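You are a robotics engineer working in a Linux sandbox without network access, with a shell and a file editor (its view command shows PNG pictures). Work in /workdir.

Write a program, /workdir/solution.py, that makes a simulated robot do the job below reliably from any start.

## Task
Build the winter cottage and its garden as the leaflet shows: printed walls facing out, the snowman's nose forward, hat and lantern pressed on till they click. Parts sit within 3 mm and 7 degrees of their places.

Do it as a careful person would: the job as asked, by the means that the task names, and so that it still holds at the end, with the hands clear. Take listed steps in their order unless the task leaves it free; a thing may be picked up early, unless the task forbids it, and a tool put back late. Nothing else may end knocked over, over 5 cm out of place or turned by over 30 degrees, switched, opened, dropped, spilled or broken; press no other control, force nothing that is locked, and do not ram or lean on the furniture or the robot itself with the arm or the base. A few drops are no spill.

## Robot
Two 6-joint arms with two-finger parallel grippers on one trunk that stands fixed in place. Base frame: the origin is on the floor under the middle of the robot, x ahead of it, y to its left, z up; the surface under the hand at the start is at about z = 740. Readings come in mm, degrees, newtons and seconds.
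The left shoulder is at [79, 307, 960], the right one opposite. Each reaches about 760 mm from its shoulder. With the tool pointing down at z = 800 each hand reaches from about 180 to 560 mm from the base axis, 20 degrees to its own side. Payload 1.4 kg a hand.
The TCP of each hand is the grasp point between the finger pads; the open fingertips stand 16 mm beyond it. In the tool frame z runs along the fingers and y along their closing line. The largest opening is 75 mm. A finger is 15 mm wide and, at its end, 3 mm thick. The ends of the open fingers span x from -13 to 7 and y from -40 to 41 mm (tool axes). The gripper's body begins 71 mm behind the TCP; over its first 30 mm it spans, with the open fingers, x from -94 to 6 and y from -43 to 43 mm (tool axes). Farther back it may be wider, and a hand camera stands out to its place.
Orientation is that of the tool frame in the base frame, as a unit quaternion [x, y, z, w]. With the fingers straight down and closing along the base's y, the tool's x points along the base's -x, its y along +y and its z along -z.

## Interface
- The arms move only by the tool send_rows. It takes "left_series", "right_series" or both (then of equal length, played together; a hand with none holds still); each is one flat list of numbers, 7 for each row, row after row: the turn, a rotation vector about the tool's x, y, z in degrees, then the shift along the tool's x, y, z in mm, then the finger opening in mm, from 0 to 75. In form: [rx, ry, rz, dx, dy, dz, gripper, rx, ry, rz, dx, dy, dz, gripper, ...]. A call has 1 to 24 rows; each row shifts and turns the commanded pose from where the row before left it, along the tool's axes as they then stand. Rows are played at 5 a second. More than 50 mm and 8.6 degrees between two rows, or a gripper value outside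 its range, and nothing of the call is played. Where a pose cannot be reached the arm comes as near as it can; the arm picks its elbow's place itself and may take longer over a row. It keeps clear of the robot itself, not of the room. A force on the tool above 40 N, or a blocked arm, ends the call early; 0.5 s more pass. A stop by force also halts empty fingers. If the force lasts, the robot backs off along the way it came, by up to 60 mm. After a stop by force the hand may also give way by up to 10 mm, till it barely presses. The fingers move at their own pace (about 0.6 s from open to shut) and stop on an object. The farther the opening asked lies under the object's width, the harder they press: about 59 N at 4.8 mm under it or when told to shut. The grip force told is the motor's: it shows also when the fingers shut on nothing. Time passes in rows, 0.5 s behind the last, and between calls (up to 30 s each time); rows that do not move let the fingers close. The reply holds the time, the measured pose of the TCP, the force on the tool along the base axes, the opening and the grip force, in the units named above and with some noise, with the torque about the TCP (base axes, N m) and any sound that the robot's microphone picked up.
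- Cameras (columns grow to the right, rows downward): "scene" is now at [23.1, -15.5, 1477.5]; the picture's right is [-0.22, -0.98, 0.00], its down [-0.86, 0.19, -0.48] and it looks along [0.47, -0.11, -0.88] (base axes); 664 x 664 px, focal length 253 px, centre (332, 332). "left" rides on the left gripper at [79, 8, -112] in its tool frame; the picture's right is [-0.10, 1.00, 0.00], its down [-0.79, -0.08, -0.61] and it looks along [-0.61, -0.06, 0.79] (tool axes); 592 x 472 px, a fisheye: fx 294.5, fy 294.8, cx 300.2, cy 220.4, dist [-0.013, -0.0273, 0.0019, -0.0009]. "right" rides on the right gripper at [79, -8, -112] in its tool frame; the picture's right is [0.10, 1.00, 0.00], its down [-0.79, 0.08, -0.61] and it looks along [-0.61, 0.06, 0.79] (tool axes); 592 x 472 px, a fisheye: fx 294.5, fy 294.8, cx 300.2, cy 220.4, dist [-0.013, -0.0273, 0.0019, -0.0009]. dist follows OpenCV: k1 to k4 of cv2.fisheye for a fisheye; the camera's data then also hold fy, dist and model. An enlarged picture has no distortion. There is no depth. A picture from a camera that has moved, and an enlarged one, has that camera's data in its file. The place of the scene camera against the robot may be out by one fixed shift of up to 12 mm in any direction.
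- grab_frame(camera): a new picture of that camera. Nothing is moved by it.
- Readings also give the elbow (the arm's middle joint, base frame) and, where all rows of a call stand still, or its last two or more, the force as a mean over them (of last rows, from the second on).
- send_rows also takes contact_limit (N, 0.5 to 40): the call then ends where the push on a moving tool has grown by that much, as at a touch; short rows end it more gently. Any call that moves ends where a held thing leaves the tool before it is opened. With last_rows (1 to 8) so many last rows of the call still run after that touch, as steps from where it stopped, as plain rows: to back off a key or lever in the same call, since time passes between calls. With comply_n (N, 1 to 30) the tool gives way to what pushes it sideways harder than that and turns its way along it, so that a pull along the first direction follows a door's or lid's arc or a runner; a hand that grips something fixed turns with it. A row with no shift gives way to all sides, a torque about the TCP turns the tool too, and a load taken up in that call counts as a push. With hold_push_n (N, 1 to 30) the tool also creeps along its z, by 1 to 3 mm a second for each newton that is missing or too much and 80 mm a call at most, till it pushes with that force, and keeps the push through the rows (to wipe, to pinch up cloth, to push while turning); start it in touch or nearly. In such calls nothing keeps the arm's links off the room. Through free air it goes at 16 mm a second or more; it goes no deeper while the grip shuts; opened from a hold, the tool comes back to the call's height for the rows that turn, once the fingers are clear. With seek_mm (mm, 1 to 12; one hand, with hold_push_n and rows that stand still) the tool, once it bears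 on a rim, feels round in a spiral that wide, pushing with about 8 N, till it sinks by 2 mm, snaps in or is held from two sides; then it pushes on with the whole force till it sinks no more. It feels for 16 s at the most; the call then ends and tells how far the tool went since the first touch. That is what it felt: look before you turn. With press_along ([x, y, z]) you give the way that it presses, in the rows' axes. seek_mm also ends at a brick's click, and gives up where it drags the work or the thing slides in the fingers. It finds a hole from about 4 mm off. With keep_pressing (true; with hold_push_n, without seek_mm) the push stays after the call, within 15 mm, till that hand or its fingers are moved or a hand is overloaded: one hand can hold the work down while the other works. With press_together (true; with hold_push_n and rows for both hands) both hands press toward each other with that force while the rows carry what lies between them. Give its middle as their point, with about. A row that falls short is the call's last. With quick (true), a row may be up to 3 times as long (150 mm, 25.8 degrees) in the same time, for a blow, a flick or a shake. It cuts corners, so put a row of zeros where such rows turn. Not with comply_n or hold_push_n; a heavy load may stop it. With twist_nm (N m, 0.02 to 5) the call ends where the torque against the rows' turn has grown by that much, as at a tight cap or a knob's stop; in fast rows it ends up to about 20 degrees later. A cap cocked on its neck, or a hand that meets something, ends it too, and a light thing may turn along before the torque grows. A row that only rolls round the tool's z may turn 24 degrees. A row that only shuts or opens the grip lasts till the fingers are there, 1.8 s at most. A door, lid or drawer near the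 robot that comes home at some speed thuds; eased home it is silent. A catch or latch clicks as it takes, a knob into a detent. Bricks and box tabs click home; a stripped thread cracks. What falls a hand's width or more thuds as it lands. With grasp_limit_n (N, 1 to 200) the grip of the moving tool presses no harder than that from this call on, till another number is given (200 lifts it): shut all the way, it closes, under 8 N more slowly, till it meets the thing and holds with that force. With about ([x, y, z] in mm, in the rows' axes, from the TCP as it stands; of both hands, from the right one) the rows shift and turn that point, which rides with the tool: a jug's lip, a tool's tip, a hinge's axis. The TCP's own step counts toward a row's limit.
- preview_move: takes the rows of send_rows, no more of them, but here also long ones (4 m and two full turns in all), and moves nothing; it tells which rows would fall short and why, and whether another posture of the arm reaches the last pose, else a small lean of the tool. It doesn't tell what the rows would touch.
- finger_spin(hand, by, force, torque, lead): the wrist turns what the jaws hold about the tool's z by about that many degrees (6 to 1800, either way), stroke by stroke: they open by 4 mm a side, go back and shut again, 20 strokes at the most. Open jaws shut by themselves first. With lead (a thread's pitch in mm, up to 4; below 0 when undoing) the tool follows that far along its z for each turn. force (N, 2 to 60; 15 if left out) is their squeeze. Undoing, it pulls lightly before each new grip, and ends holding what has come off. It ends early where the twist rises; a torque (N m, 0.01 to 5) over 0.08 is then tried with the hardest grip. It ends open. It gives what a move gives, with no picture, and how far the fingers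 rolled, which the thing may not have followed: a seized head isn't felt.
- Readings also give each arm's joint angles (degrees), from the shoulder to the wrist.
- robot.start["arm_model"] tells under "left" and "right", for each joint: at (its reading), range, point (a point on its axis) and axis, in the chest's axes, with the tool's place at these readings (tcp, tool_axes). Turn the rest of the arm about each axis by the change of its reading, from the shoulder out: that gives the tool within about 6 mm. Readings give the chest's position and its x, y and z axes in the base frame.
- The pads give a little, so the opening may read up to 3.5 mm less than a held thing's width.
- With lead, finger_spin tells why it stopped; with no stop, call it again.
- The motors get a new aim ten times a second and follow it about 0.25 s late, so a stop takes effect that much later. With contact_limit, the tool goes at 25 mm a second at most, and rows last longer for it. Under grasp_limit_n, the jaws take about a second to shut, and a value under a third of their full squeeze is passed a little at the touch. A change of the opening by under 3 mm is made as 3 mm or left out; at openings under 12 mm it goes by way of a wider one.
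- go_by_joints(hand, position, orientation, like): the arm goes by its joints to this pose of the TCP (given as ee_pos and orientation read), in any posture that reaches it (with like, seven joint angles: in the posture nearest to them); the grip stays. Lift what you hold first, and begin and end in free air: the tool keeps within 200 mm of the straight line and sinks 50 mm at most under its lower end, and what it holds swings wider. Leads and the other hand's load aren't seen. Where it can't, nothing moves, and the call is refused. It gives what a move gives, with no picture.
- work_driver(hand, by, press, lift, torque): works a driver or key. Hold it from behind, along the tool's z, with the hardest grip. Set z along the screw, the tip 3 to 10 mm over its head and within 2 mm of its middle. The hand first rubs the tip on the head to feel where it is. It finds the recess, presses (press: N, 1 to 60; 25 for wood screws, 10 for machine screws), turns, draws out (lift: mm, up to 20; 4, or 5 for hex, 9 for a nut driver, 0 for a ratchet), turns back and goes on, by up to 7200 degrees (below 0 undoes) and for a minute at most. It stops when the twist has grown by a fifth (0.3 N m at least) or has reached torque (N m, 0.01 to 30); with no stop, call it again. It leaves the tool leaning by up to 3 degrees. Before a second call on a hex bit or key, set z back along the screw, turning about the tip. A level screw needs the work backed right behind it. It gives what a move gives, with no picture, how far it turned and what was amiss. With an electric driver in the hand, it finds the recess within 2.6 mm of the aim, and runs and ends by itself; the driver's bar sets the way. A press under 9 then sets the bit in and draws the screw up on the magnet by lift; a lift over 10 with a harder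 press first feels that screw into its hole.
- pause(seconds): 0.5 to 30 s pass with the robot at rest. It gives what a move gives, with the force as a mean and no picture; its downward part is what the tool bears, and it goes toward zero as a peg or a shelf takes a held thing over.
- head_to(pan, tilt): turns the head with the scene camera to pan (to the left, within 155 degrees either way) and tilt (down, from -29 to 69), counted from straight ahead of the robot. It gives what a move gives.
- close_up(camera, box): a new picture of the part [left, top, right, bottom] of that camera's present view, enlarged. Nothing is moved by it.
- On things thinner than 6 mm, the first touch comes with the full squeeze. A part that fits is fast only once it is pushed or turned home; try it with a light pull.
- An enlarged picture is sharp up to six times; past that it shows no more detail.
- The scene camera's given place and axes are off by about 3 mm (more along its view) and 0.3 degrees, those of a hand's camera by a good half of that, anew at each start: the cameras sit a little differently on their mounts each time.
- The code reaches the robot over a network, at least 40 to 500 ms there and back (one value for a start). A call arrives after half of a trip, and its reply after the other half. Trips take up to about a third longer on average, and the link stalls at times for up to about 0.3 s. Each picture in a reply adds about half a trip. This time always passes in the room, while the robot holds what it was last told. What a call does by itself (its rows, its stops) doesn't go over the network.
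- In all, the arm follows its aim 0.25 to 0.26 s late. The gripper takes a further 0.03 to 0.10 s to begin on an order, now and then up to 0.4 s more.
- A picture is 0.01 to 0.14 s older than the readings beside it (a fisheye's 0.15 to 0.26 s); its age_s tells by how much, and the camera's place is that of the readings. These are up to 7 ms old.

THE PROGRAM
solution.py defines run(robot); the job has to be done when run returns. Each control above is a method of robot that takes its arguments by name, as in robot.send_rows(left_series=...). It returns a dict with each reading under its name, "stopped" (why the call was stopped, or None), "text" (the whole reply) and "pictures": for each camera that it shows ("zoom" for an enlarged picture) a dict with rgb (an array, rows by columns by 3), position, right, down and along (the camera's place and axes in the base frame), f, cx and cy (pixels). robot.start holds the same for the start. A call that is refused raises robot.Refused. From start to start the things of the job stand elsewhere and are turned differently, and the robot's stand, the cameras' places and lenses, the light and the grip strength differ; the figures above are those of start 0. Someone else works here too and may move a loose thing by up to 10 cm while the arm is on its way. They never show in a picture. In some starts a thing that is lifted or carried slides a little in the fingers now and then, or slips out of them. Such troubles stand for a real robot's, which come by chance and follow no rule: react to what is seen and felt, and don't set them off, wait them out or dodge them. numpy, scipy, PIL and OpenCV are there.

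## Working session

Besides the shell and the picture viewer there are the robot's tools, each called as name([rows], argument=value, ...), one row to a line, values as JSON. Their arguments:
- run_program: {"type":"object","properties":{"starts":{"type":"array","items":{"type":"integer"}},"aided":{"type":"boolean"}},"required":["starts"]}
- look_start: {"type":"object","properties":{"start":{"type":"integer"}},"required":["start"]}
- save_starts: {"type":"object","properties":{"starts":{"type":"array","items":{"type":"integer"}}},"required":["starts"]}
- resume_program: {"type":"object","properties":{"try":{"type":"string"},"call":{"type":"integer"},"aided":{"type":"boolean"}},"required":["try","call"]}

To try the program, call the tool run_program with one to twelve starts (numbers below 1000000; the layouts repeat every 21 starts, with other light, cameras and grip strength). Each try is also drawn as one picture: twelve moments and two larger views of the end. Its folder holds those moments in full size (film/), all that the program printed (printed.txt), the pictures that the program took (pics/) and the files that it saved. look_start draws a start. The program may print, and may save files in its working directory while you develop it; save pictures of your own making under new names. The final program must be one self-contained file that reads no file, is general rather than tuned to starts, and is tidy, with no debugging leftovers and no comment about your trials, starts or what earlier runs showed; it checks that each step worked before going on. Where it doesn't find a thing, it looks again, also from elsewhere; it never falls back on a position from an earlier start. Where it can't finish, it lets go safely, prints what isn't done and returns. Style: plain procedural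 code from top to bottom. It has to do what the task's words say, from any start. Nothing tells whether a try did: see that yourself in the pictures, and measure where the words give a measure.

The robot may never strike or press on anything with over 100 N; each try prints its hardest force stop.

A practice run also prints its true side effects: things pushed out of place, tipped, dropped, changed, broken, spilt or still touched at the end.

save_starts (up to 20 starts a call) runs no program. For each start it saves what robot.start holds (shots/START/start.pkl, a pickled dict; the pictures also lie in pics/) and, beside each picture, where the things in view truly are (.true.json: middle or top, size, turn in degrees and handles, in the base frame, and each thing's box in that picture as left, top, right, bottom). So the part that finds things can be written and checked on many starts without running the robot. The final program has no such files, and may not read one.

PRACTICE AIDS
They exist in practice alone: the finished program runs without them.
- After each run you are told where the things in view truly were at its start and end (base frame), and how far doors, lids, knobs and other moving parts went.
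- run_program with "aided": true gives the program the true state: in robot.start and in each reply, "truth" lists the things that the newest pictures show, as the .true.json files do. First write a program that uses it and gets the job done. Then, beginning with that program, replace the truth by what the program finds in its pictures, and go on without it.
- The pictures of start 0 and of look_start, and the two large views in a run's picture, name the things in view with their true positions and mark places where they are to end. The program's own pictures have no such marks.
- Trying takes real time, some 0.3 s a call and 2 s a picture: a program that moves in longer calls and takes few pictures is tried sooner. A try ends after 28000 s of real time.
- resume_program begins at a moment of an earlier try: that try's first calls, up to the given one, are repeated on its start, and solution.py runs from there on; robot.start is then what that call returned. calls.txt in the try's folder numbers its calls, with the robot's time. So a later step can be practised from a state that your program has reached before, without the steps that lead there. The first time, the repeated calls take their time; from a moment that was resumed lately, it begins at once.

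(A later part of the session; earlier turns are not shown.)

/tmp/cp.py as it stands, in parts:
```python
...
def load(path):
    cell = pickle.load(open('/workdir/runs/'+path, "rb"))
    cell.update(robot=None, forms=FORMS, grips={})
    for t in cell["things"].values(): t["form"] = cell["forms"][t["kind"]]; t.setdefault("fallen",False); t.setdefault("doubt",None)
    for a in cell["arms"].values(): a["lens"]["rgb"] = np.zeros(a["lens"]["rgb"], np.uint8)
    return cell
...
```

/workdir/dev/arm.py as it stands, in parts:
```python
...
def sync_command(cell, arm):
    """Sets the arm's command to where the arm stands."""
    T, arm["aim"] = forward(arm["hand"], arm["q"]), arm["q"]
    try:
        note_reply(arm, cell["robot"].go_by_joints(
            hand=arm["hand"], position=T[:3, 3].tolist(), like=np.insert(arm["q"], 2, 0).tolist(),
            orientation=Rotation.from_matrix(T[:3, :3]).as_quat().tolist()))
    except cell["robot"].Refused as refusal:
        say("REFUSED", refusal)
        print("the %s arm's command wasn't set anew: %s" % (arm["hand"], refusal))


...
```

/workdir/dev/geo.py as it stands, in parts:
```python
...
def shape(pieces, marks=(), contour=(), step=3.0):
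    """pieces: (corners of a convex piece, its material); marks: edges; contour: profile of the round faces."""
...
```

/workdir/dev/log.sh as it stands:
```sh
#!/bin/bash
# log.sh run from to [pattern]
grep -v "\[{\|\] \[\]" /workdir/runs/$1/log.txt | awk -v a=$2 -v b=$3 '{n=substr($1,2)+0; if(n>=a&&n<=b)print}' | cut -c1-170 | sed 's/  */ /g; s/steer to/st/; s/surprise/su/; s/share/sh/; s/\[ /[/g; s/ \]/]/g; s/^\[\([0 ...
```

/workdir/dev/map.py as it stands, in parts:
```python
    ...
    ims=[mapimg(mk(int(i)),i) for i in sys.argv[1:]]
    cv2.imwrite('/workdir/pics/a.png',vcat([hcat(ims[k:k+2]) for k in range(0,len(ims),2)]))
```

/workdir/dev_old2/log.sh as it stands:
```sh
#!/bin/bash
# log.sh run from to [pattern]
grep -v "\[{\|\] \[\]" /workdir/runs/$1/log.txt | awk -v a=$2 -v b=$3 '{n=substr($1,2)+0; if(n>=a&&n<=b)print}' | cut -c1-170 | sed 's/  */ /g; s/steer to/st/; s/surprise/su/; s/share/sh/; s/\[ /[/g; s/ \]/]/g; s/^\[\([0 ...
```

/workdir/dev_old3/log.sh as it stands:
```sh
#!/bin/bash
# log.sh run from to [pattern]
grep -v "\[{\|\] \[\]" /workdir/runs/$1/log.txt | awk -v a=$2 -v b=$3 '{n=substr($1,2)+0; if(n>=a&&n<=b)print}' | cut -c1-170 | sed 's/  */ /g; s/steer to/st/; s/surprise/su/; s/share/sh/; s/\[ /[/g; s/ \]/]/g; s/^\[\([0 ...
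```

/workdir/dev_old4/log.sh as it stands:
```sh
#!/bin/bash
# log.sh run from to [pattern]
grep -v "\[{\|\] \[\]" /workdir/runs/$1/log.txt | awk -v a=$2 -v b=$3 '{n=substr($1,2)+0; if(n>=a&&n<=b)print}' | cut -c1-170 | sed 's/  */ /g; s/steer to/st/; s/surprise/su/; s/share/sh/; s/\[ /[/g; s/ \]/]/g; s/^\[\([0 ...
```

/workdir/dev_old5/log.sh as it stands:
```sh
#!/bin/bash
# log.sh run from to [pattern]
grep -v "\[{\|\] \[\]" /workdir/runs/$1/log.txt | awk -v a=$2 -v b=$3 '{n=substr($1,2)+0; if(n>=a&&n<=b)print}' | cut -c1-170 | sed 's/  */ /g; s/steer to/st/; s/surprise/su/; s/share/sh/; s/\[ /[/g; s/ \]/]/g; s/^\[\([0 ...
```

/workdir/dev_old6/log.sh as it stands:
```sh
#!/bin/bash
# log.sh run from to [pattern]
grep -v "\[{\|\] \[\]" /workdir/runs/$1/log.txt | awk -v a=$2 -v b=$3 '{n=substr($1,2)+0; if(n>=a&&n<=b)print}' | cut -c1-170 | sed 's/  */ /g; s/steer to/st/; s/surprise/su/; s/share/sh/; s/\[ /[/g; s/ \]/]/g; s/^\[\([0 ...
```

```bash
cd /workdir/dev; cat act.py
```

```text
# ---------------------------------------------------------------- taking and setting down

DEPTHS = {"tea light": RECESS_DEPTH, "roof": 6, "snowman head": 24, "hat": 7, "lantern": 6}  # how far each goes in
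CLICKED = ("hat", "lantern")
PINNED = ("snowman head",) + CLICKED
GUESSES = [(0, 0), (0, 0), (0.9, 0), (-0.9, 0), (0, 0.8), (0, -0.8), (0, 0), (1.7, 0), (-1.7, 0), (0.8, 0.8),
           (-0.8, -0.8), (0.8, -0.8), (-0.8, 0.8), (0, 0)]
HOVER = 4.0


def load_of(cell, arm):
    return cell["things"][arm["holds"]]


def load_pose(cell, arm):
    return tool_pose(arm) @ load_of(cell, arm)["grip"]


def roomy_opening(cell, arm, name, tool, width, least):
    """How far the fingers can be opened round a part of this width, with the tool at this pose."""
    maps, openings = room_maps(cell, [name]), np.minimum(width + np.arange(least, 18, 3), 75)
    costs = [pose_costs(arm, tool[None], opening, maps, 2)[0] - 0.1 * opening for opening in openings]
    return float(openings[np.argmin(costs)])


def over_part(cell, arm, thing, tool, gap, least):
    """The tool's pose, lifted till the fingertips clear a part by the gap."""
    top = apply(thing["T"], thing["form"]["corners"])[:, 2].max()
    return off_trunk(cell, arm, lifted(tool, max(top + gap - apply(tool, (0, 0, 16))[2], least)))


def lined_up(kind, grip, planned, pad):
    """A part's pose in the hand once the pads have lined it up; planned is the tool's pose in the part's axes."""
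    pinch = np.array([0, 0, pad])
    if kind not in BALLS:
        grip = shifted(grip, pinch, np.hstack([0, 0, 0, np.cross(grip[:3, :3] @ planned[:3, 1], (0, 1, 0))]))
    return pose(None, (0, -apply(grip @ planned, pinch)[1], 0)) @ grip


def grasp(cell, name, arm, tool):
    """Looks at a part from above and grips it. Tells whether the hand then holds it."""
    thing, before = cell["things"][name], cell["things"][name]["T"]
    planned = inv(before) @ tool
    _, pad, width, squeeze = hold_of(thing["kind"], planned)
    arm["opening"] = opening = roomy_opening(cell, arm, name, tool, width, 11)
    park(cell, arm)
    if not travel(cell, arm, over_part(cell, arm, thing, tool, 10, 35)) or not sight_part(cell, arm, name):
        if thing["T"] is None or thing["on"] or apart(thing, before, thing["T"])[1] < 5:
            thing["failed takes"].append((arm["hand"], tool))
        return False
    tool = thing["T"] @ planned
    if not np.isfinite(pose_costs(arm, tool[None], opening - 4, room_maps(cell, [name]), 3)[0]):
        say("NO ROOM", name)
        thing["failed takes"].append((arm["hand"], tool))
        return False
    start = tool_pose(arm)
    high = start[2, 3] - tool[2, 3]
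    over = off_trunk(cell, arm, lifted(tool, high - 6))
    follow(cell, arm, np.vstack([between(start, over, eased(0)), between(over, tool, eased(high / 14))]))
    within, limit = (1.8, 5) if thing["kind"] in FLAT + ("roof",) else (1.3, 4)
    if inch(cell, arm, tool, (0, 0, pad), within, per_degree=0.5) < limit:
        got = set_fingers(cell, arm, 0, grasp_limit_n=squeeze)
        say("gripped", name, got, DEV["last"][arm["hand"] + "_grip_force"])
        if max(1.3, 0.98 * width - 3.3 - len(thing["failed takes"])) < got < width + 3.5:
            grip = lined_up(thing["kind"], inv(tool_pose(arm)) @ thing["T"], planned, pad)
            haunts = [(thing["on"], inv(cell["things"][thing["on"]]["T"]) @ thing["T"])] if thing["on"] else []
            thing.update(grip=grip, gripped=grip, pad=pad, width=width, trim=np.zeros(3), touches=0, showed=0, slid=False,
                         haunts=haunts, on=arm["hand"])
            arm["holds"] = name
            return True
        set_fingers(cell, arm, opening)
    say("MISSED", name)
    thing["failed takes"].append((arm["hand"], tool))
    glide(cell, arm, off_trunk(cell, arm, lifted(tool_pose(arm), high)), 10)
    return False


def take(cell, name, arm, tool):
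    """Grips a part and lifts it. Tells whether the hand then holds it."""
    if grasp(cell, name, arm, tool):
        glide(cell, arm, off_trunk(cell, arm, lifted(tool_pose(arm), 18)), 6)
    return arm["holds"] is not None


def nearest_likeness(cell, arm, on, place):
    """A place, turned to where the hand can best set its load down, and the cost of that."""
    thing = load_of(cell, arm)
    places = place @ likenesses(thing["kind"])
    tools = pose_on(cell, on, places) @ inv(thing["grip"])
    maps, opening = room_maps(cell), min(thing["width"] + 7, 75)
    costs = np.min([pose_costs(arm, tools, opening, maps), 15 + pose_costs(arm, tools, opening - 3, maps, 3),
                    50 + strain(arm, tools, 3)], 0)
    return places[costs.argmin()], costs.min()


def clear_rise(cell, form, goal):
    """How far over its goal a part is clear of everything."""
    points = apply(goal, form["skin"][:, :3])
    return (height_at(widened(height_map(cell), 4), points) - points[:, 2]).max()


def learn_touch(cell, arm, high):
    """The held part has landed so many mm too early: it lies lower in the hand, mostly along the line of sight."""
    thing, ray = load_of(cell, arm), load_pose(cell, arm)[:3, 3] - camera_pose(arm)[:3, 3]
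    way = 1.7 * ray * ray[2] / (ray @ ray) + (0, 0, 0.16)
    thing["touches"] += 1
    step = -high * tool_pose(arm)[:3, :3].T @ way / (thing["touches"] * way[2] + 0.36)
    thing.update(trim=thing["trim"] + step, grip=pose(None, step) @ thing["grip"])
    say("touch %.1f trim" % high, thing["trim"].round(1))


def look_at_both(cell, arm, on, place, closely=True, wary=False):
    """Finds a place against the camera and, closely, the held part in the hand. Returns the place's pose, or None."""
    thing, goal = load_of(cell, arm), pose_on(cell, on, place)
    views = [hand_view(cell, arm)]
    if closely:
        views.append(hand_view(cell, arm, np.vstack([around(thing["form"], T, 4) for T in (goal, load_pose(cell, arm))])))
    if on is None:
        sight_boards(cell, arm, views[0], goal[:3, 3])
    elif not sight_board(cell, arm, views, on if on in BOARDS else "base", goal[:3, 3]):
        return None
    elif closely and on not in BOARDS:
        found = sight_thing(cell, arm, views[1], on, cell["things"][on]["T"], spread((0.4, 0.4, 0.1), (0.1, 0.1, 0.01)))
        cell["things"][on]["T"] = found["T"]
    if closely:
        sight_load(cell, arm, dict(views[1], T=camera_pose(arm)), wary)
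    return pose_on(cell, on, place)


def goal_axes(cell, arm, goal):
    """The pose of the part's leading end at its goal, with y along the fingers' closing line and z up."""
    thing = load_of(cell, arm)
    across = (goal @ inv(thing["grip"]))[:3, 1] * (1, 1, 0)
    if thing["kind"] in FLAT:
        across = goal[:3, 1] * np.copysign(1, across @ goal[:3, 1] + 0.3)
    across /= np.linalg.norm(across)
    end = (0, 0, -PEG_DEPTH if thing["kind"] in FLAT else 0)
    return pose(np.stack([np.cross(across, (0, 0, 1)), across, (0, 0, 1)], 1), apply(goal, end))


def off_goal(cell, arm, goal):
    """How far the held part's leading end is from its goal: along, across, up."""
    axes = goal_axes(cell, arm, goal)
    return (inv(axes) @ load_pose(cell, arm) @ inv(goal) @ axes)[:3, 3]


def tool_for(cell, arm, goal, row):
    """The tool's pose, and the part's leading end in its axes, for a row.

    A row tells that end's place (along, across and up from its goal), and may add the part's tilt and roll.
    """
    axes, row = goal_axes(cell, arm, goal), np.hstack([row, 0, 0])
    tool = inv(axes) @ goal @ inv(load_of(cell, arm)["grip"])
    return axes @ pose(turn("y", row[3]) @ turn("x", row[4]), row[:3]) @ tool, inv(tool)[:3, 3]


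def steer(cell, arm, goal, *stops):
    """Moves the held part from stop to stop: (row, steps to take, push in N by then). Returns where it then is."""
    poses, pushes = [tool_pose(arm)], [np.zeros(3)]
    for row, count, push in stops:
        T, spot = tool_for(cell, arm, goal, row)
        poses += list(between(poses[-1], T, np.arange(1, count + 1) / count, spot))
        pushes += list(np.linspace(pushes[-1], push, count + 1)[1:])
    follow(cell, arm, poses[1:], np.array(pushes[1:]) @ goal_axes(cell, arm, goal)[:3, :3].T, spot)
    off = off_goal(cell, arm, goal)
    say("steer to", np.round(stops[-1][0], 1), "off", off.round(1), DEV["last"][arm["hand"] + "_contact_force"], arm["width"])
    return off


def hover(cell, arm, goal, row):
    """Glides to where the shoulder alone will lower the held part to this row."""
    T, spot = tool_for(cell, arm, goal, row)
    glide(cell, arm, stand(arm) @ forward(arm["hand"], on_arc(arm, joints_for(arm, T), spot, HOVER)), 6)


def dip(cell, arm, goal, row, within):
    """Lines the hovering part up over this row, and lowers it till it lands or is a little past it.

    Returns where it then is, or None if the arm doesn't get it there.
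    """
    T, spot = tool_for(cell, arm, goal, row)
    if inch(cell, arm, T, spot, within, HOVER, 0.35 if load_of(cell, arm)["kind"] in FLAT else 0.16) > 6:
        say("NO DIP")
        return None
    q, high = link_angles(arm), off_goal(cell, arm, goal)[2] - row[2] + 2
    play(cell, arm, [on_arc(arm, q, spot, -high * share) for share in (0.2, 0.45, 0.7, 1)],
         np.outer((0, 0, 0, 0.7), (0, 0, -1)), spot)
    say("dip to", np.round(row, 1), "off", off_goal(cell, arm, goal).round(1))
    return off_goal(cell, arm, goal)


def pass_gables(cell, arm, goal):
    """Lowers a side wall between the gables, one corner first. Tells whether it got between them."""
    for attempt, s in enumerate(slants(cell, arm, goal, [(-3 * s, 0, 60, 6 * s) for s in (1, -1)])[:, 3].tolist() * 3):
        s, back = np.sign(s), 3 + attempt // 2
        hover(cell, arm, goal, (-back * s, 0, 65, 6 * s))
        if dip(cell, arm, goal, (-back * s, 0, 65, 6 * s), 1.0) is None:
            continue
        off = steer(cell, arm, goal, ((-back * s, 0, 60, 6 * s), 2, (0, 0, 0)), ((0.3 * s, 0, 60, 6 * s), 3, (0.3 * s, 0, 0)),
                    ((0.6 * s, 0, 53, 3.5 * s), 4, (0.3 * s, 0, 0)), ((0, 0, 47, 1.5 * s), 2, (0, 0, -0.5)))
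        if off[2] < 52:
            steer(cell, arm, goal, ((0, 0, 22), 5, (0, 0, 0)))
            return True
        steer(cell, arm, goal, ((off[0], off[1], 70, 3 * s), 4, (0, 0, 0)))
    return False


def slants(cell, arm, goal, rows):
    """Those of these rows that leave the hand most room, the best first."""
    tools = np.array([tool_for(cell, arm, goal, row)[0] for row in rows])
    costs = pose_costs(arm, tools, arm["width"], room_maps(cell), 2)
    order = np.argsort(costs, kind="stable")
    return np.array(rows, float)[order[costs[order] <= costs.min() + 4]]


def first_touch(cell, arm, goal, attempt):
    """The row at which a part is to touch: upright over its goal, or aslant and beside it, to be slid in."""
    kind = load_of(cell, arm)["kind"]
    depth = DEPTHS.get(kind, PEG_DEPTH)
    if kind in FLAT:
        tilt, back = (2, 1.2) if kind == "side wall" else (4, 2.5)
        rows = [(-back * s, -2.2 * side, depth + 0.13 + 0.35 * tilt, tilt * s, -5 * side)
                for s, side in ((1, 1), (-1, -1), (-1, 1), (1, -1))]
    elif kind in PINNED or kind == "roof" or attempt % 3 == 0:
        return np.hstack([GUESSES[attempt if kind in PINNED else attempt // 3], depth, 0, 0])
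    else:
        roll = 3.5 if kind == "tea light" else 5
        rows = [(0, -2 * side, depth + 0.9, 0, -roll * side) for side in (1, -1)]
    rows = slants(cell, arm, goal, rows)
    return rows[attempt % len(rows)]


def slide_in(cell, arm, goal, row, depth):
    """Slides a part that stands aslant beside its slot or hole across till it hooks in, then rights it."""
    along, across, rim, tilt, roll = row
    s, side = np.sign(tilt), -np.sign(across)
    return steer(cell, arm, goal, ((along, 1.5 * side, rim - 2, tilt, roll), 5, (0, 2.2 * side, -1.2)),
                 ((along, 0.3 * side, rim - 3.5, tilt, roll), 2, (0, 0.7 * side, -1.5)),
                 ((s, 0, rim - 3.5, tilt, roll / 2), 3, (1.5 * s, 0, -1.2)),
                 ((s, 0, depth - 5), 3, (s, 0, -1.2)), ((0, 0, depth - 6), 2, (0, 0, -1.5)))


def seat(cell, arm, goal, off):
    """Lowers a part that has gone in to the bottom, with a wiggle where it sticks. Returns where it then is."""
    wiggles = 0
    while wiggles < 2 and np.hypot(*off[:2]) < 8:
        before, (x, y), z = off[2], off[:2] / 2, max(off[2] - 7, -2)
        if before > 7:
            off = steer(cell, arm, goal, ((0, 0, z), 3, (0, 0, -0.5)))
        else:
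            off = steer(cell, arm, goal, ((x, y, -2), 3, (0, 0, -2)), ((x, y, -2), 1, (0, 0, -3)))
            if off[2] < 1.5 or arm["holds"] in CLICKED:
                break
        if off[2] > before - 2 or before <= 7:
            ways, z = [(1, 0), (0, 1), (-1, 0), (0, -1), (0.5, 0), (0, 0)], max(off[2] - 5, -2)
            off = steer(cell, arm, goal, *[((x, y, z, x, y), 2, (1.5 * x, 1.5 * y, -3)) for x, y in ways])
            wiggles += 1 + (off[2] < 1.5)
    return off


def press_home(cell, arm, goal):
    """Presses the held part straight down till it clicks; harder only if it stays in line. Tells whether it clicked."""
    for force, astray in ((12, 4.5), (18, 3.5), (25, 3.5)):
        x, y, z = off_goal(cell, arm, goal)
        if arm["snapped"] or np.hypot(x, y) > astray or z < -3.5:
            break
        steer(cell, arm, goal, *[((x / 2, y / 2, -1), count, (0, 0, -push)) for count, push in ((7, force), (2, force), (4, 1))])
    return arm["snapped"]


def entered(cell, arm, off):
    """Whether the held part has sunk past the rim of its slot or hole, or the tip of its pin."""
    kind = load_of(cell, arm)["kind"]
    return off[2] < DEPTHS.get(kind, PEG_DEPTH) - (3.3 if kind in PINNED else 2.6)


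def try_fit(cell, arm, goal, row, depth, first):
    """Sets the hovering part down at this row and feels whether it goes in. Returns where it then is, or None."""
    off = dip(cell, arm, goal, row, 1.0 if row[4] else 0.5)
    if off is None:
        return None
    if not row[4]:
        off = steer(cell, arm, goal, ((off[0], off[1], depth - 6), 3, (0, 0, -1)))
        if not entered(cell, arm, off) and off[2] < depth + 4:
            learn_touch(cell, arm, off[2] - depth + (1.2 if arm["holds"] in PINNED else 0.4))
        return off
    learn_touch(cell, arm, np.clip(off[2] - row[2], -2.5, 4))
    if first and abs(off[2] - row[2]) > 1.5:
        hover(cell, arm, goal, row)
        dip(cell, arm, goal, row, 1.0)
    return slide_in(cell, arm, goal, row, depth)


def insert(cell, arm, on, place):
    """Works the held part into a slot or hole, or onto a pin. Tells whether it went in."""
    kind, goal = load_of(cell, arm)["kind"], pose_on(cell, on, place)
    depth = DEPTHS.get(kind, PEG_DEPTH)
    if kind == "side wall" and clear_rise(cell, cell["forms"][kind], goal) > 40 and not pass_gables(cell, arm, goal):
        return False
    arm["snapped"], troubles = False, 0
    for attempt in range(len(GUESSES) if kind in PINNED else 8):
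        row = first_touch(cell, arm, goal, attempt)
        hover(cell, arm, goal, row)
        goal = look_at_both(cell, arm, on, place, attempt > 0 or kind in PINNED, attempt > 2 and attempt % 2 or troubles)
        if goal is None:
            return False
        off = try_fit(cell, arm, goal, row, depth, attempt == 0)
        if off is None or np.hypot(*off[:2]) > (5.5 if kind in PINNED and entered(cell, arm, off) else 8):
            troubles += 1
        elif entered(cell, arm, off):
            off = seat(cell, arm, goal, off)
            if press_home(cell, arm, goal) if kind in CLICKED else off[2] < min(2.5, 0.45 * depth) and np.hypot(*off[:2]) < 5:
                say("IN", arm["holds"], "attempt", attempt, "high %.1f" % off_goal(cell, arm, goal)[2])
                return True
            troubles += 1 + (kind in CLICKED)
        off = off_goal(cell, arm, goal)
        steer(cell, arm, goal, ((off[0], off[1], depth + 6), 2 + int(abs(depth + 6 - off[2]) / 4), (0, 0, 0)))
        if troubles > 2:
            break
    return False


def let_go(cell, arm, on, place):
    """Opens the fingers round the part, which now stands in this place, and lifts them clear of it."""
    name, thing = arm["holds"], load_of(cell, arm)
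    play(cell, arm, [link_angles(arm)] * 2, np.outer((1, 0), (0, 0, -1)))
    set_fingers(cell, arm, roomy_opening(cell, arm, name, tool_pose(arm), thing["width"], 8))
    thing.update(T=pose_on(cell, on, place), on=on if on in BOARDS or on is None else "base", haunts=[], fallen=False)
    thing["failed takes"], thing["not at"], arm["holds"] = [], [], None
    glide(cell, arm, over_part(cell, arm, thing, tool_pose(arm), 8, 25), 12)


def put(cell, arm, on, place):
    """Carries the held part to a place on a board, a pin or the table, and leaves it there. Tells whether it did."""
    thing = load_of(cell, arm)
    place = nearest_likeness(cell, arm, on, place)[0]
    goal = pose_on(cell, on, place)
    there = travel(cell, arm, lifted(goal, clear_rise(cell, thing["form"], goal) + 11) @ inv(thing["grip"]))
    thing["haunts"] = [(on, place)] if on else []
    done = there and look_at_both(cell, arm, on, place) is not None and (on is None or insert(cell, arm, on, place))
    if done and on is None:
        hover(cell, arm, goal, (0, 0, 1))
        steer(cell, arm, goal, ((0, 0, -2), 4, (0, 0, -0.5)))
    if done:
        let_go(cell, arm, on, place)
    else:
        say("GAVE UP", arm["holds"])
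        at_goal = np.linalg.norm((goal - pose_on(cell, *STEPS[arm["holds"]]))[:3, 3]) < 3
        thing["failed puts" if at_goal else "failed stops"].append((arm["hand"], goal @ inv(thing["grip"])))
    return done


def set_aside(cell, arm):
    """Puts the held part down wherever the hand can."""
    name, thing, maps = arm["holds"], load_of(cell, arm), room_maps(cell)
    stops = stopovers(cell, name, maps)
    costs = [nearest_likeness(cell, arm, on, place)[1] + 4 * (place[2, 2] < 0.99) for on, place in stops]
    for k in np.argsort(costs)[:5]:
        if arm["holds"] and costs[k] < 50:
            put(cell, arm, *stops[k])
    if arm["holds"]:
        say("DUMP", name)
        T = at_rest(thing["form"], load_pose(cell, arm)[:3, :3], TABLE + 1)
        T[:2, 3] = (free_spots(cell, name, maps, 1) or [middle_of(thing)])[0][:2]
        travel(cell, arm, lifted(T, max(0, clear_rise(cell, thing["form"], T))) @ inv(thing["grip"]))
        let_go(cell, arm, None, T)
        thing.update(last=T, T=None, fallen=True)


def note_drop(cell):
    """Notes where a part has left a hand, and lifts the hand clear. Near a slot or hole the part may have stuck in it."""
    for arm in cell["arms"].values():
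        if arm["holds"]:
            thing, last = load_of(cell, arm), load_pose(cell, arm)
            say("LOST", arm["holds"], arm["width"], last[:3, 3])
            haunts = [haunt for haunt in thing["haunts"] if np.linalg.norm((pose_on(cell, *haunt) - last)[:3, 3]) < 30]
            thing.update(last=last, T=None, on=None, haunts=haunts, fallen=True)
            arm["holds"] = None
            glide(cell, arm, off_trunk(cell, arm, lifted(tool_pose(arm), 40)), 12)
```

```bash
cd /workdir; dev/log.sh 030_start39 519 562 | cut -c1-200; echo ------; dev/log.sh 030_start45 416 472 | cut -c1-200; echo; grep -n "lamp post" runs/030_start39/log.txt | sed -n 1,3p | cut -c1-100
```

```text
519 CHECKPOINT lantern cpu 66 MB 228
519 plan lantern right None 30.3 [44. 33. 118. 39. 90. 78.]
522 fit base sh 0.98 n 130 su 0.6 d [-0.7 -0. 0.] [0. 0. 0.1]
523 fit lantern sh 0.95 n 104 col 0.67 su 0.8 d [1.4 0. 0.2] [0.1 0.1 -0.1]
523 fit lantern sh 0.95 n 104 col 0.67 su 0.6 d [-0.2 0. 0.2] [0.1 0.1 -0.1]
524 inch 1.00 [-0.1 0.3 0.9 0.1 -0.1 0.]
525 gripped lantern 12.7 55.2
530 fit base sh 0.98 n 165 su 0.9 d [-0.2 0.9 -0.1] [0.1 0. 0.1]
530 fit held lantern sh 0.93 n 67 col 0.00 su 1.3 d [0.1 0.1 0.5] [1.5 0.9 0.2]
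532 st [0 0 -2] off [-0.5 -0.2 -1.3] [-0.8, 0.9, 7.5] 12.6
535 plan lantern right goal 7.7 [51. 38. 128. 27. 120. -65.]
538 fit base sh 0.99 n 213 su 0.8 d [-0. -0.9 0.2] [-0.2 0. 0.1]
539 fit lantern sh 0.81 n 90 col 0.75 su 0.6 d [0.8 -1.5 0.1] [0.1 0. 0.]
539 fit lantern sh 0.81 n 90 col 0.75 su 0.6 d [-0.8 1.5 0.1] [0.1 0. 0.]
540 inch 1.19 [0.5 -1.1 0.1 -0.1 0.2 0.]
541 gripped lantern 15.7 55.3
546 fit base sh 0.98 n 126 su 0.1 d [0.1 -0. -0.] [0. -0. -0.]
546 fit lamp post sh 0.67 n 62 col 0.00 su 0.6 d [-0.2 0.1 -0.] [-0. -0. -0.]
546 vs lamp post true-mine [-0.4 -0.5 0.] tilt 0/0 yaw -166/-4 foot,top [0. 0.]
546 fit held lantern sh 0.97 n 55 col 0.00 su 1.5 d [0.1 0.4 0.1] [1.4 -1.5 -0.]
549 fit base sh 0.98 n 127 su 0.8 d [-0.6 -0.1 -0.6] [-0. 0.1 0.]
549 fit lamp post sh 0.57 n 64 col 0.00 su 0.2 d [0. 0. 0.] [-0. 0. -0.]
549 vs lamp post true-mine [-0.4 -0.5 -0.] tilt 0/0 yaw -166/-4 foot,top [0. -0.]
549 fit held lantern sh 0.97 n 55 col 0.00 su 1.6 d [0.2 0.5 0.1] [1.5 -1.5 0.]
549 inch 0.60 [0.1 0.6 0. 0. -0. -0.]
550 inch 0.55 [0.5 0.1 -0. -0. -0. 0.] asked [0. 0. 0. 0. 0. -0.52] got [-0.03 0.03 -0.01 -0.01 0.01 -0.5]
551 inch 0.47 [0.4 -0.3 -0.1 0. -0. 0.] asked [0. 0. 0. 0.18 0. 0.28] got [-0.08 0.05 -0.04 0.23 -0.07 0.19]
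552 dip to [0 0 6 0 0] off [-1.9 -0.5 0.8]
553 st [-1.9 -0.5 0.] off [-1. 0.2 0.3] [1.1, 0.2, 2.5] 15.7
554 st [-0.5 0.1 -2.] off [3.4 1.3 0.1] [-0.6, -0.4, 4.6] 15.7
555 st [1.7 0.7 -1.] off [3.2 0.1 0.8] [0.9, -0.7, 0.1] 15.7
556 TEXT heard: snap
556 st [1.6 0. -1.] off [2.3 -1.9 -1.3] [-0.9, -0.3, 2.5] 15.7
556 IN lantern attempt 0 high -1.3
560 fit base sh 0.98 n 120 su 0.7 d [-0.7 0.5 -0.4] [-0. 0.1 0.1]
561 fit lantern sh 0.91 n 101 col 0.32 su 0.3 d [0. -0.1 -0.] [0.1 -0.2 -0.]
561 check lantern shift 0.1 angle 0.2 True
561 RESULT lantern True
562 CHECKPOINT snowman head cpu 72 MB 228
562 plan snowman head right goal 6.6 [-20. 27. 132. 31. 92. -13.]
------
416 CHECKPOINT lantern cpu 63 MB 231
416 plan lantern right None 29.1 [9. 17. 143. 1. 91. 2.]
419 fit base sh 0.94 n 242 su 0.7 d [-0.4 -0.5 -0.2] [0. 0.1 -0.]
420 fit lantern sh 0.94 n 95 col 0.65 su 0.6 d [-1.3 0.2 0.] [-0. 0.1 -0.2]
420 fit lantern sh 0.94 n 95 col 0.65 su 0.4 d [0.3 0.2 0.] [-0. 0.1 -0.2]
421 inch 2.22 [-2.1 -0.3 -0.4 -0.1 0.2 -0.1]
422 inch 1.30 [-1.3 0.3 -0.2 -0.1 0. -0.1] asked [0. 0. 0. -0.49 0. 0.] got [0.09 -0.05 0.04 -0.25 0. -0.]
423 gripped lantern 15.4 57.6
428 fit rack sh 0.77 n 805 su 0.3 d [-0.3 0.5 -0.1] [0. 0. -0.]
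428 fit held lantern sh 0.98 n 58 col 0.00 su 1.6 d [-0.2 0.7 1.] [-0.5 0.4 0.6]
430 st [0 0 -2] off [1.2 -1.6 0.1] [1.3, 1.0, 2.9] 15.4
433 plan lantern left goal 7.8 [54. 44. 113. 37. 120. -62.]
438 fit rack sh 0.89 n 837 su 0.5 d [-0.2 1.4 0.1] [0. 0. 0.1]
439 fit lantern sh 0.97 n 86 col 0.65 su 0.4 d [0.3 0.5 0.1] [-0.1 0. 0.2]
439 fit lantern sh 0.97 n 86 col 0.65 su 1.0 d [2.5 1.3 0.1] [-0.1 0. 0.2]
440 inch 1.32 [-0.8 1. 0.2 0.1 0.1 0.1]
441 inch 1.18 [-0.8 0.8 0.3 0.1 0.1 0.1] asked [0. 0. 0. -0.28 0. -0.36] got [0.03 -0.01 0. -0.01 -0.01 -0.1]
442 gripped lantern 15.5 56.5
447 fit base sh 0.97 n 224 su 0.3 d [-0.1 -0. -0.] [0. 0.1 -0.]
447 fit lamp post sh 0.66 n 61 col 0.00 su 0.8 d [-0.2 -0.2 0.] [0. -0. 0.]
447 fit held lantern sh 0.97 n 50 col 0.00 su 1.5 d [0.1 -0.2 1.2] [-0.9 -0.3 -0.]
450 fit base sh 0.96 n 238 su 0.6 d [-0.5 -0.4 -0.1] [-0. 0. -0.1]
450 fit lamp post sh 0.56 n 45 col 0.00 su 0.1 d [-0. -0. 0.] [-0. -0. 0.]
450 fit held lantern sh 0.97 n 48 col 0.00 su 1.5 d [0.1 -0.3 1.2] [-0.9 -0.3 -0.]
450 inch 1.00 [-0.9 0.2 -0.4 -0. -0. -0.]
451 inch 0.71 [0.3 -0.5 0.4 0. -0.1 -0.1] asked [0. -0.2 0. -0.29 0. -0.65] got [-0.07 -0.48 -0. -0.5 -0.11 -0.7]
452 inch 0.67 [0.5 -0.2 -0.3 0. -0.1 -0.1] asked [0. 0.28 0. 0.21 0. -0.13] got [-0.08 0.6 0.04 -0.08 -0.07 -0.31]
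453 inch 0.14 [-0. -0. 0.1 0. -0.1 -0.1] asked [0. -0.32 0. 0.19 0. 0.38] got [0.04 -0.36 -0.05 0.28 0.09 0.4]
454 dip to [0 0 6 0 0] off [-0.4 -0.1 4.8]
455 st [-0.4 -0.1 0.] off [4.2 0.6 4.8] [-0.6, 0.9, 4.3] 15.5
455 touch -0.0 trim [0. 0. -0.]
456 st [4.2 0.6 12.] off [3.2 1.2 12.4] [-3.9, 2.7, -2.1] 15.5
459 fit base sh 0.96 n 241 su 0.4 d [0.1 -0.2 -0.] [0. -0. -0.1]
459 fit lamp post sh 0.39 n 46 col 0.00 su 0.1 d [-0. 0. -0.] [0. -0. 0.]
459 fit held lantern sh 0.97 n 50 col 0.00 su 1.5 d [0.1 -0.2 1.3] [-0.8 -0.3 -0.]
459 inch 2.29 [-1.3 1.8 -0.6 0. 0. -0.]
460 inch 1.31 [1. -0.7 0.5 -0.1 -0. 0.] asked [0. -0.15 0. -0.86 0. 0.3] got [-0.1 -0.41 -0.01 -1.3 0. 0.4]
461 inch 0.58 [0.4 0. -0.4 -0.1 0. 0.1] asked [0. 0.26 0. 0.46 0. 0.32] got [0. 0.63 0.02 0.31 0.1 0.4]
462 dip to [0 0 6 0 0] off [-1.5 0.5 1.]
463 st [-1.5 0.5 0.] off [0.3 0.5 0.2] [0.7, -1.0, 2.3] 15.5
464 st [0.2 0.2 -2.] off [2.5 1.6 -0.3] [-0.9, 1.3, 4.0] 15.5
465 st [1.3 0.8 -1.] off [1.5 -0. 1.1] [2.4, -3.9, -1.9] 15.5
466 TEXT heard: snap
466 st [0.8 -0. -1.] off [2.1 1.2 -1.1] [-0.1, 0.6, 3.6] 15.5
466 IN lantern attempt 1 high -1.1
470 fit base sh 0.97 n 185 su 0.2 d [-0. 0.1 -0.2] [0. 0. 0.]
471 fit lantern sh 0.95 n 102 col 0.72 su 0.3 d [0. 0.1 0.1] [-0.2 -0.1 0.]
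471 check lantern shift 0.1 angle 0.2 True
471 RESULT lantern True
472 CHECKPOINT snowman head cpu 72 MB 231
472 plan snowman head right None 17.7 [48. 44. 99. 42. 81. 61.]

8:[12 12s] survey lamp post 0.74 None [ 584. -427.  740.]
469:[493 997s] CHECKPOINT lamp post cpu 64 MB 228
470:[493 997s] plan lamp post right goal 4.0 [-12.  47.  95.  -2.  95.   6.]
```

```bash
cd /workdir; grep -n "lamp\|lantern\|hat" dev/shapes.py | cut -c1-220; ls runs/030_start39 | grep -i "fit_0[5-8]" | grep -i "lant\|lamp" ; ls runs/030_start39/film
```

```text
8:HOLES = {"green tree": (-94, 56), "teal tree": (94, 56), "gold tree": (-78, -16), "lamp post": (-38, -38),
157:        "lamp post": turned_shape([(profile, "black") for profile in (
160:        "hat": turned_shape([(tube(10.5, 0, 1.6), "black"), ([(6.6, 1.6), (7, 13.5)], "black")],
162:        "lantern": turned_shape([(tube(6.72, 0, 6), "yellow"), ([(6.72, 6), (7.5, 13.2)], "yellow"),
183:    """The parts in the leaflet's order, each with what it sits on and its pose on that."""
191:    for name in ("green tree", "teal tree", "gold tree", "snowman body", "lamp post"):
193:    for name, on, height in (("lantern", "lamp post", 64), ("snowman head", "snowman body", 39.5),
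194:                             ("hat", "snowman body", 56.5)):
fit_0506_held_lamp_post.jpg
fit_0518_lamp_post.jpg
fit_0523_lantern.jpg
fit_0530_held_lantern.jpg
fit_0539_lantern.jpg
fit_0546_held_lantern.jpg
fit_0546_lamp_post.jpg
fit_0549_held_lantern.jpg
fit_0549_lamp_post.jpg
fit_0561_lantern.jpg
fit_0807_lamp_post.jpg
fit_0813_lamp_post.jpg
fit_0816_lantern.jpg
00_0s.png
01_47s.png
02_110s.png
03_174s.png
04_280s.png
05_394s.png
06_612s.png
07_816s.png
08_1011s.png
09_1186s.png
10_1465s.png
11_1712s.png
```

```bash
cd /workdir; ls runs/030_start39/pics | awk -F_ '$1>=560 && $1<=810' | grep png | tr '\n' ' '; echo; ls runs/030_start39/pics | tail -3; dev/log.sh 030_start39 562 775 "plan\|IN \|travel\|via\|CHECKP" | cut -c1-150; cat /tmp/loose.py | head -50
```

```text
567_right.png 568_zoom.png 572_right.png 573_zoom.png 580_right.png 581_zoom.png 589_right.png 590_zoom.png 596_right.png 597_zoom.png 599_right.png 600_zoom.png 612_right.png 613_zoom.png 617_right.png 618_zoom.png 626_right.png 627_zoom.png 629_right.png 630_zoom.png 643_right.png 644_zoom.png 649_right.png 650_zoom.png 656_right.png 657_zoom.png 659_right.png 660_zoom.png 670_right.png 671_zoom.png 674_right.png 675_zoom.png 681_right.png 682_zoom.png 685_right.png 696_right.png 697_zoom.png 701_right.png 702_zoom.png 709_right.png 710_zoom.png 712_right.png 721_right.png 722_zoom.png 726_right.png 727_zoom.png 733_right.png 734_zoom.png 736_right.png 745_right.png 746_zoom.png 752_left.png 753_zoom.png 760_left.png 761_zoom.png 763_left.png 770_left.png 771_zoom.png 775_left.png 776_zoom.png 784_left.png 785_zoom.png 787_left.png 797_left.png 798_zoom.png 805_left.png 806_zoom.png 
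909_right.png
910_zoom.json
910_zoom.png
exec(open('/tmp/fits.py').read())
import re
def cp(run,n):
    ns=[int(f.split('cp_')[1][:-4]) for f in glob.glob(run+'/cp_*.pkl')]
    k=max([m for m in ns if m<=n] or [min(ns)])
    cell=pickle.load(open(run+'/cp_%d.pkl'%k,'rb'))
    cell.update(robot=None,forms=FORMS,grips={})
    for t in cell['things'].values(): t['form']=FORMS[t['kind']]; t.setdefault('fallen',False); t.setdefault('doubt',None)
    return cell
def cases(pattern='029_*'):
    out=[]
    for run in sorted(glob.glob('/workdir/runs/'+pattern)):
        vs={}
        for l in open(run+'/log.txt'):
            m=re.match(r'\[(\d+) \d+s\] vs (.*) true-mine \[(.*)\] tilt (\d+)/(\d+) yaw (-?\d+)/(-?\d+) foot,top \[(.*)\]',l)
            if m: vs.setdefault((int(m[1]),m[2]),[]).append((np.array(m[3].split(),float),int(m[4]),int(m[5]),int(m[6]),np.array(m[8].split(),float)))
        seen=set()
        for e in entries(run):
            key=(e['n'],e['tag'])
            if e['tag'] in LOOSE and key in vs and key not in seen and e['file'] and 'zoom' in e['file']:
                seen.add(key); d,tt,tm,yaw,ft=vs[key][0]
                form=FORMS[e['tag']]
                foot=apply(e['T'],form['corners'])[:,2].min()+ft[0]
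                if tt<2 and abs(foot-740)<2 and np.linalg.norm(d[:2])<25:
                    c=apply(e['T'],form['centre'])+d
                    R=e['T'][:3,:3] if tm<3 else np.eye(3)
                    T=pose(turn('z',heading(e['T']) if tm<3 else 0),(0,0,740)); T[:2,3]=c[:2]-apply(T,form['centre'])[:2]
                    out.append(dict(e,true=T,old=d))
    return out
def setup(e):
    cell=cp(e['run'],e['n']); name=e['tag']
    hand='left' if '_left' in e['files'][e['pic']-2] else 'right'
    wide,close=view_of(e,1),view_of(e)
    wide['wood']=close['wood']=cell['arms'][hand]['wood']
    hs=[(hand_shape(hand,GRIPS[name][2]+15),e['screens'][0][0],1.5),(PLATE,np.eye(4),5)]
    return cell,name,wide,close,hs
```

```bash
cd /workdir/dev; cat room.py; sed -n 150,203p shapes.py
```

```text
# ---------------------------------------------------------------- room for the hand

MAP_CORNER, MAP_SIZE = np.array([0, -750]), (950, 1450)
CLOUDS = {}
PLATE = whole([solid(box(-120, 164, -432, 432, 789, 860))], [], [], None, [])  # it carries the arms


def hand_cloud(hand, opening):
    """Points all over the hand and wrist, in the tool's axes."""
    key = hand, int(np.ceil(opening / 2))
    if key not in CLOUDS:
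        pieces = [piece["corners"] for piece in hand_shape(hand, 2 * key[1])["solids"]]
        pieces += [np.vstack([ring(r, z, 8, (89, 11 * SIDE[hand])) for r, z in ball(18, -123, -141, -105)]),
                   np.vstack([ring(42, z, 8, (-44, 0)) for z in (-205, -145)])]
        CLOUDS[key] = np.vstack([np.vstack([corners, surface_points(corners, 5 if corners[:, 2].max() > 0 else 10)[:, :3]])
                                 for corners in pieces])
    return CLOUDS[key]


def placed(poses, cloud):
    return cloud @ poses[:, :3, :3].transpose(0, 2, 1) + poses[:, None, :3, 3]


def at_trunk(points, margin, plate_only=False):
    """Whether any of each row of points lies at the plate that carries the arms, under it, or at their shoulders."""
    x, y, z = np.moveaxis(points, -1, 0)
    plate = (x < 164 + margin) & (np.abs(y) < 432 + margin) & (z < 860 + margin) & (z > (789 - margin) * plate_only)
    return (plate | (np.hypot(x - 72, np.abs(y) - 300) < 54 + margin) & (z > 850) & (z < 1020)).any(-1)


def meets_trunk(arm, poses, cloud, leeway=0, plate_only=False):
    """Whether the hand at each pose is too near the robot's body, either truly or as its motors read it."""
    points = placed(poses, cloud)
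    meets = at_trunk(points, -2 - leeway, plate_only)
    for k in np.nonzero(at_trunk(points, 40) & ~meets)[0]:
        read = forward(arm["hand"], joints_for(arm, poses[k]) - arm["errors"][OFFSETS])
        meets[k] = at_trunk(apply(read, cloud), 10 - 1.5 * leeway, plate_only)
    return meets


def laden_cloud(cell, arm, opening):
    """Points all over the hand and what it holds, in the tool's axes."""
    cloud = hand_cloud(arm["hand"], max(arm["width"], opening))
    if arm["holds"]:
        thing = cell["things"][arm["holds"]]
        cloud = np.vstack([cloud, apply(thing["grip"], thing["form"]["skin"][::2, :3])])
    return cloud


def off_trunk(cell, arm, T):
    """The tool pose T, drawn forward as far as it takes to have the hand out from under the plate."""
    poses = np.array([pose(None, (x, 0, 0)) @ T for x in range(0, 49, 4)])
    return poses[meets_trunk(arm, poses, laden_cloud(cell, arm, arm["opening"])[::2], 1).argmin()]


def relief(thing):
    """The top of a thing in mm over the table, on a grid of 1 mm: (where it lies on the map, heights)."""
    if thing.get("relief") is None or thing["relief"][0] is not thing["T"]:
        corners = apply(thing["T"], thing["form"]["corners"])[:, :2] - MAP_CORNER
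        low = np.clip(corners.min(0), 0, MAP_SIZE).astype(int)
        high = np.clip(corners.max(0) + 2, 0, MAP_SIZE).astype(int)
        x, y = np.meshgrid(*(np.arange(a, b, dtype=np.float32) + c for a, b, c in zip(low, high, MAP_CORNER)), indexing="ij")
        heights = np.zeros(x.shape, np.float32)
        for piece in thing["form"]["solids"]:
            normals = piece["normals"] @ thing["T"][:3, :3].T
            top, bottom = np.full(x.shape, np.inf), np.full(x.shape, -np.inf)
            for (nx, ny, nz), offset in zip(normals, piece["offsets"] - normals @ thing["T"][:3, 3] - 0.3):
                z = -(nx * x + ny * y + offset) / (nz if abs(nz) > 1e-6 else 1e-6)
                top, bottom = (np.minimum(top, z), bottom) if nz > -1e-6 else (top, np.maximum(bottom, z))
            heights = np.maximum(heights, np.where(top >= bottom, top - TABLE, 0))
        thing["relief"] = thing["T"], np.s_[low[0]:high[0], low[1]:high[1]], heights.clip(0, 235).round().astype(np.uint8)
    return thing["relief"][1:]


def height_map(cell, but=()):
    """The height of everything over the table; the neighbours' things at both sides count as a low wall."""
    heights = np.zeros(MAP_SIZE, np.uint8)
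    if "band" in cell:
        heights[:, :int(cell["band"][0] - MAP_CORNER[1])] = heights[:, int(cell["band"][1] - MAP_CORNER[1]):] = 38
    for thing in standing(cell, but).values():
        where, top = relief(thing)
        heights[where] = np.maximum(heights[where], top)
    return heights


def widened(heights, by):
    return cv2.dilate(heights, cv2.getStructuringElement(cv2.MORPH_ELLIPSE, (2 * by + 1,) * 2))


def height_at(heights, points):
    i, j = (np.clip(points[..., k] - MAP_CORNER[k] + 0.5, 0, MAP_SIZE[k] - 1).astype(np.int32) for k in (0, 1))
    return heights[i, j] + np.float32(TABLE)


def room_maps(cell, but=()):
    """Height maps with a growing gap kept round the parts; the first must never be entered."""
    heights = height_map(cell, but)
    boards = height_map(cell, [name for name in cell["things"] if name not in BOARDS])
    parts = np.where(heights > boards, heights, 0)
    return np.stack([np.maximum(widened(boards, gap), np.where(widened(parts, gap) > 0, widened(parts, gap) + gap, 0))
                     for gap in (2, 4, 7, 11)], -1)


def strain(arm, poses, leeway=0):
    """How awkward these tool poses are for the arm; infinite where it doesn't reach them with room to spare."""
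    places = wrist_place(arm["hand"], inv(stand(arm)) @ poses)
    q = joints_at(places) - arm["errors"][OFFSETS]
    spare = np.minimum(q - JOINT_RANGE[:, 0], JOINT_RANGE[:, 1] - q) - (3, 3, 3, 9, 12, 5)
    spare[:, 0] = np.minimum(spare[:, 0], 2 * (82 - q[:, 0]))
    spare[:, 2] = REACH - np.hypot(places[:, 1], np.maximum(np.abs(places[:, 2]), places[:, 2] + 15))
    cost = np.exp(-spare.clip(0) / 12) @ (3, 3, 10, 3, 3, 3) + ((q[:, 4] - 90) / 60) ** 2 + 0.3 * (q[:, 5] / 90) ** 2
    return np.where((spare > -leeway * np.array([1, 1, 4, 2, 2, 1])).all(1) & (places[:, 1] > 90 - 5 * leeway), cost, np.inf)


def blindness(arm, poses, maps):
    """For each tool pose, the share of the camera's view of the fingers that something stands in."""
    targets = np.array([(0, 0, 12), (25, 0, 12), (-25, 0, 12), (0, 25, 12), (0, -25, 12)])
    lines = np.linspace(0.65 * targets + 0.35 * arm["seat"][:3, 3], arm["seat"][:3, 3], 10, axis=1)
    points = placed(poses, lines.reshape(-1, 3)).reshape(len(poses), *lines.shape)
    return ((height_at(maps[..., 0], points) > points[..., 2]).any(2) | at_trunk(points, 10, True)).mean(1)


def pose_costs(arm, poses, opening, maps, leeway=0):
    """The cost of having the open hand at each pose, having come from above.

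    Leeway eases the margins of a plan, and lets a hand that leans toward the trunk reach under the plate.
    """
    cost = strain(arm, poses, leeway)
    cloud = hand_cloud(arm["hand"], opening).astype(np.float32)
    for group in np.array_split(np.nonzero(np.isfinite(cost))[0], 1 + len(cost) // 400):
        points = placed(poses[group].astype(np.float32), cloud)
        inside = height_at(maps, points) + 0.5 - 0.7 * leeway > points[..., 2:]
        swinging, inside = inside[:, cloud[:, 2] < -35].any(1), inside.any(1)
        cost[group] += np.where(inside[:, 0], np.inf, inside[:, 1:] @ (3, 1.5, 0.5) + swinging[:, 1:3] @ (7, 1.5))
        group = group[~inside[:, 0]]
        cost[group] += 10 * blindness(arm, poses[group], maps) ** 2
        group = group[meets_trunk(arm, poses[group], cloud[::4], leeway)]
        slips_under = (leeway > 0) & (poses[group, 0, 2] < -0.45) & ~meets_trunk(arm, poses[group], cloud[::2], leeway, True)
        cost[group] += np.where(slips_under, 3 + 20 * np.abs(poses[group, 0, 1]), np.inf)
    return cost
        "fence": fence_shape(), "roof": roof_shape(), "gate post": gate_post_shape(), "snowman head": head_shape(),
        "green tree": tree_shape("green", 16, 97), "teal tree": tree_shape("teal", 14.2, 79),
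        "gold tree": tree_shape("gold", 12.2, 61),
        "tea light": turned_shape([(tube(18, 0, 17), "white"), ([(2, 17), (4, 24), (3, 30), (0.5, 36)], "orange")],
                                  [(18, 0), (18, 17)]),
        "snowman body": turned_shape([(FOOT, "white"), (tube(9.6, 37, 39.5), "red"), (tube(2, 39.5, 63.5), "")],
                                     [FOOT[1], (9.6, 37), (9.6, 39.5), (2, 63.5)], globes=[(14.3, 25.5, 13, 37)]),
        "lamp post": turned_shape([(profile, "black") for profile in (
            FOOT, [(5.2, 13), (5.2, 25), (3.3, 30)], tube(3.3, 30, 60.2), [(3.3, 60.2), (4.8, 62.2), (4.8, 64)],
            [(2, 64), (2, 69), (1.3, 70)])], FOOT[1:] + [(4.8, 64), (1.3, 70)]),
        "hat": turned_shape([(tube(10.5, 0, 1.6), "black"), ([(6.6, 1.6), (7, 13.5)], "black")],
                            [(10.5, 0), (10.5, 1.6), (7, 13.5)], step=1.5),
        "lantern": turned_shape([(tube(6.72, 0, 6), "yellow"), ([(6.72, 6), (7.5, 13.2)], "yellow"),
                                 ([(8.45, 13.2), (8.45, 14.5), (1.9, 19.1)], "black"), ([(1.9, 19.1), (1.2, 21.2)], "black")],
                                [(6.72, 0), (2.3, 0), (7.5, 13.2), (8.45, 13.2), (8.45, 14.5)], step=1.5)}


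def finger_corners(sign, opening):
    tip = [(16, -3, 3), (-4, -22, 6), (-30, -46, 13)]
    root = [(-30, -46, 13), (-52, -94, 23), (-70, -94, 23)]
    return [np.array([(x, sign * (opening / 2 + y), z) for z, back, thick in rows for x in (back, 7)
                      for y in (0, thick)], float) for rows in (tip, root)]


def hand_shape(hand, opening):
    y = 8 * SIDE[hand]
    pieces = finger_corners(-1, opening) + finger_corners(1, opening)
    pieces += [box(-94, 6, -43, 43, -88, -66), np.vstack([ring(30, z, 8, (-44, 0)) for z in (-145, -88)]),
               box(-20, 72, y - 8, y + 8, -128, -117)]
    return whole([solid(corners) for corners in pieces], [], [], None, [])


def building_steps():
    """The parts in the leaflet's order, each with what it sits on and its pose on that."""
    def slot(name):
        x, y, angle = SLOTS[name]
        return "base", pose(turn("z", angle), (x, y, 0))

    steps = {"tea light": ("base", pose(None, RECESS + (-RECESS_DEPTH,))),
             "door gable": slot("door"), "window gable": slot("back"),
             "side wall 1": slot("right"), "side wall 2": slot("left"), "roof": ("base", pose(None, RECESS + (49.1,)))}
    for name in ("green tree", "teal tree", "gold tree", "snowman body", "lamp post"):
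        steps[name] = "base", pose(None, HOLES[name] + (-PEG_DEPTH,))
    for name, on, height in (("lantern", "lamp post", 64), ("snowman head", "snowman body", 39.5),
                             ("hat", "snowman body", 56.5)):
        steps[name] = on, pose(None, (0, 0, height))
    for k, place in enumerate(GATE):
        steps["gate post %d" % (k + 1)] = "base", pose(None, place + (-PEG_DEPTH,))
    for k, place in enumerate(("far right", "far left", "front right", "front left")):
        steps["fence %d" % (k + 1)] = slot(place)
    return steps


STEPS = building_steps()
```

```bash
cd /workdir; cat > /tmp/crop.py <<'EOF'
import sys,json,glob,numpy as np,cv2
run=sys.argv[1]; a,b=int(sys.argv[2]),int(sys.argv[3]); P=np.array([float(v) for v in sys.argv[4:7]]); size=float(sys.argv[7]) if len(sys.argv)>7 else 70
tiles=[]
for f in sorted(glob.glob('/workdir/runs/%s/pics/*.png'%run),key=lambda f:int(f.split('/')[-1].split('_')[0])):
    n=int(f.split('/')[-1].split('_')[0])
    if not a<=n<=b or 'zoom' in f: continue
    j=json.load(open(f[:-4]+'.json')); im=cv2.imread(f)
    d=P-np.array(j['position']); x,y,z=[d@np.array(j[k]) for k in ('right','down','along')]
    r=np.hypot(x,y); th=np.arctan2(r,z)
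    if j.get('dist'): s=th*(1+sum(k*th**(2*i+2) for i,k in enumerate(j['dist'])))/r
    else: s=1/z
    u,v=j['cx']+j['f']*x*s,j['cy']+j['f']*y*s
    if not(0<u<im.shape[1] and 0<v<im.shape[0]): continue
    h=j['f']*size/np.linalg.norm(d)
    M=np.array([[125/h,0,125-125/h*u],[0,125/h,125-125/h*v]])
    t=cv2.warpAffine(im,M,(250,250),flags=cv2.INTER_CUBIC); cv2.putText(t,f.split('/')[-1][:-4],(4,16),0,0.55,(0,0,255),2); tiles.append(t)
print(len(tiles))
tiles=tiles[:30]
while len(tiles)%6: tiles.append(np.zeros_like(tiles[0]))
cv2.imwrite('/workdir/pics/a.png',np.vstack([np.hstack(tiles[i:i+6]) for i in range(0,len(tiles),6)]))
EOF
python3 /tmp/crop.py 030_start39 585 860 420 -32 800 75; grep "plan\|IN " runs/030_start39/log.txt | tail -22 | cut -c1-120
```

```text
39
[487 990s] IN snowman body attempt 0 high -1.2
[493 997s] plan lamp post right goal 4.0 [-12.  47.  95.  -2.  95.   6.]
[513 1035s] IN lamp post attempt 0 high -0.9
[519 1042s] plan lantern right None 30.3 [ 44.  33. 118.  39.  90.  78.]
[535 1077s] plan lantern right goal 7.7 [ 51.  38. 128.  27. 120. -65.]
[556 1123s] IN lantern attempt 0 high -1.3
[562 1130s] plan snowman head right goal 6.6 [-20.  27. 132.  31.  92. -13.]
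[587 1175s] IN snowman head attempt 0 high -0.8
[593 1182s] plan hat right goal 2.4 [54. 44. 96. 36. 90.  4.]
[613 1219s] IN hat attempt 0 high 0.0
[619 1226s] plan gate post 1 right goal 2.6 [ 11.  17. 139.  -6.  95.   9.]
[638 1262s] IN gate post 1 attempt 0 high -0.6
[644 1269s] plan gate post 2 right goal 1.1 [ -1.  22. 129.   9.  89.  -1.]
[663 1307s] IN gate post 2 attempt 0 high -0.3
[669 1314s] plan fence 1 right goal 3.1 [ 52.  63.  59.  29.  70. -31.]
[686 1351s] IN fence 1 attempt 0 high -0.7
[692 1358s] plan fence 2 left goal 1.1 [ 17.  36. 103.  36.  76. -73.]
[710 1402s] IN fence 2 attempt 0 high 0.8
[716 1409s] plan fence 3 left goal 3.4 [ 14.  43.  92.  41.  71. -77.]
[737 1451s] IN fence 3 attempt 0 high -0.3
[743 1458s] plan fence 4 left goal 1.7 [ 17.  53.  73.  51.  80. -75.]
[766 1502s] IN fence 4 attempt 0 high -0.0
```

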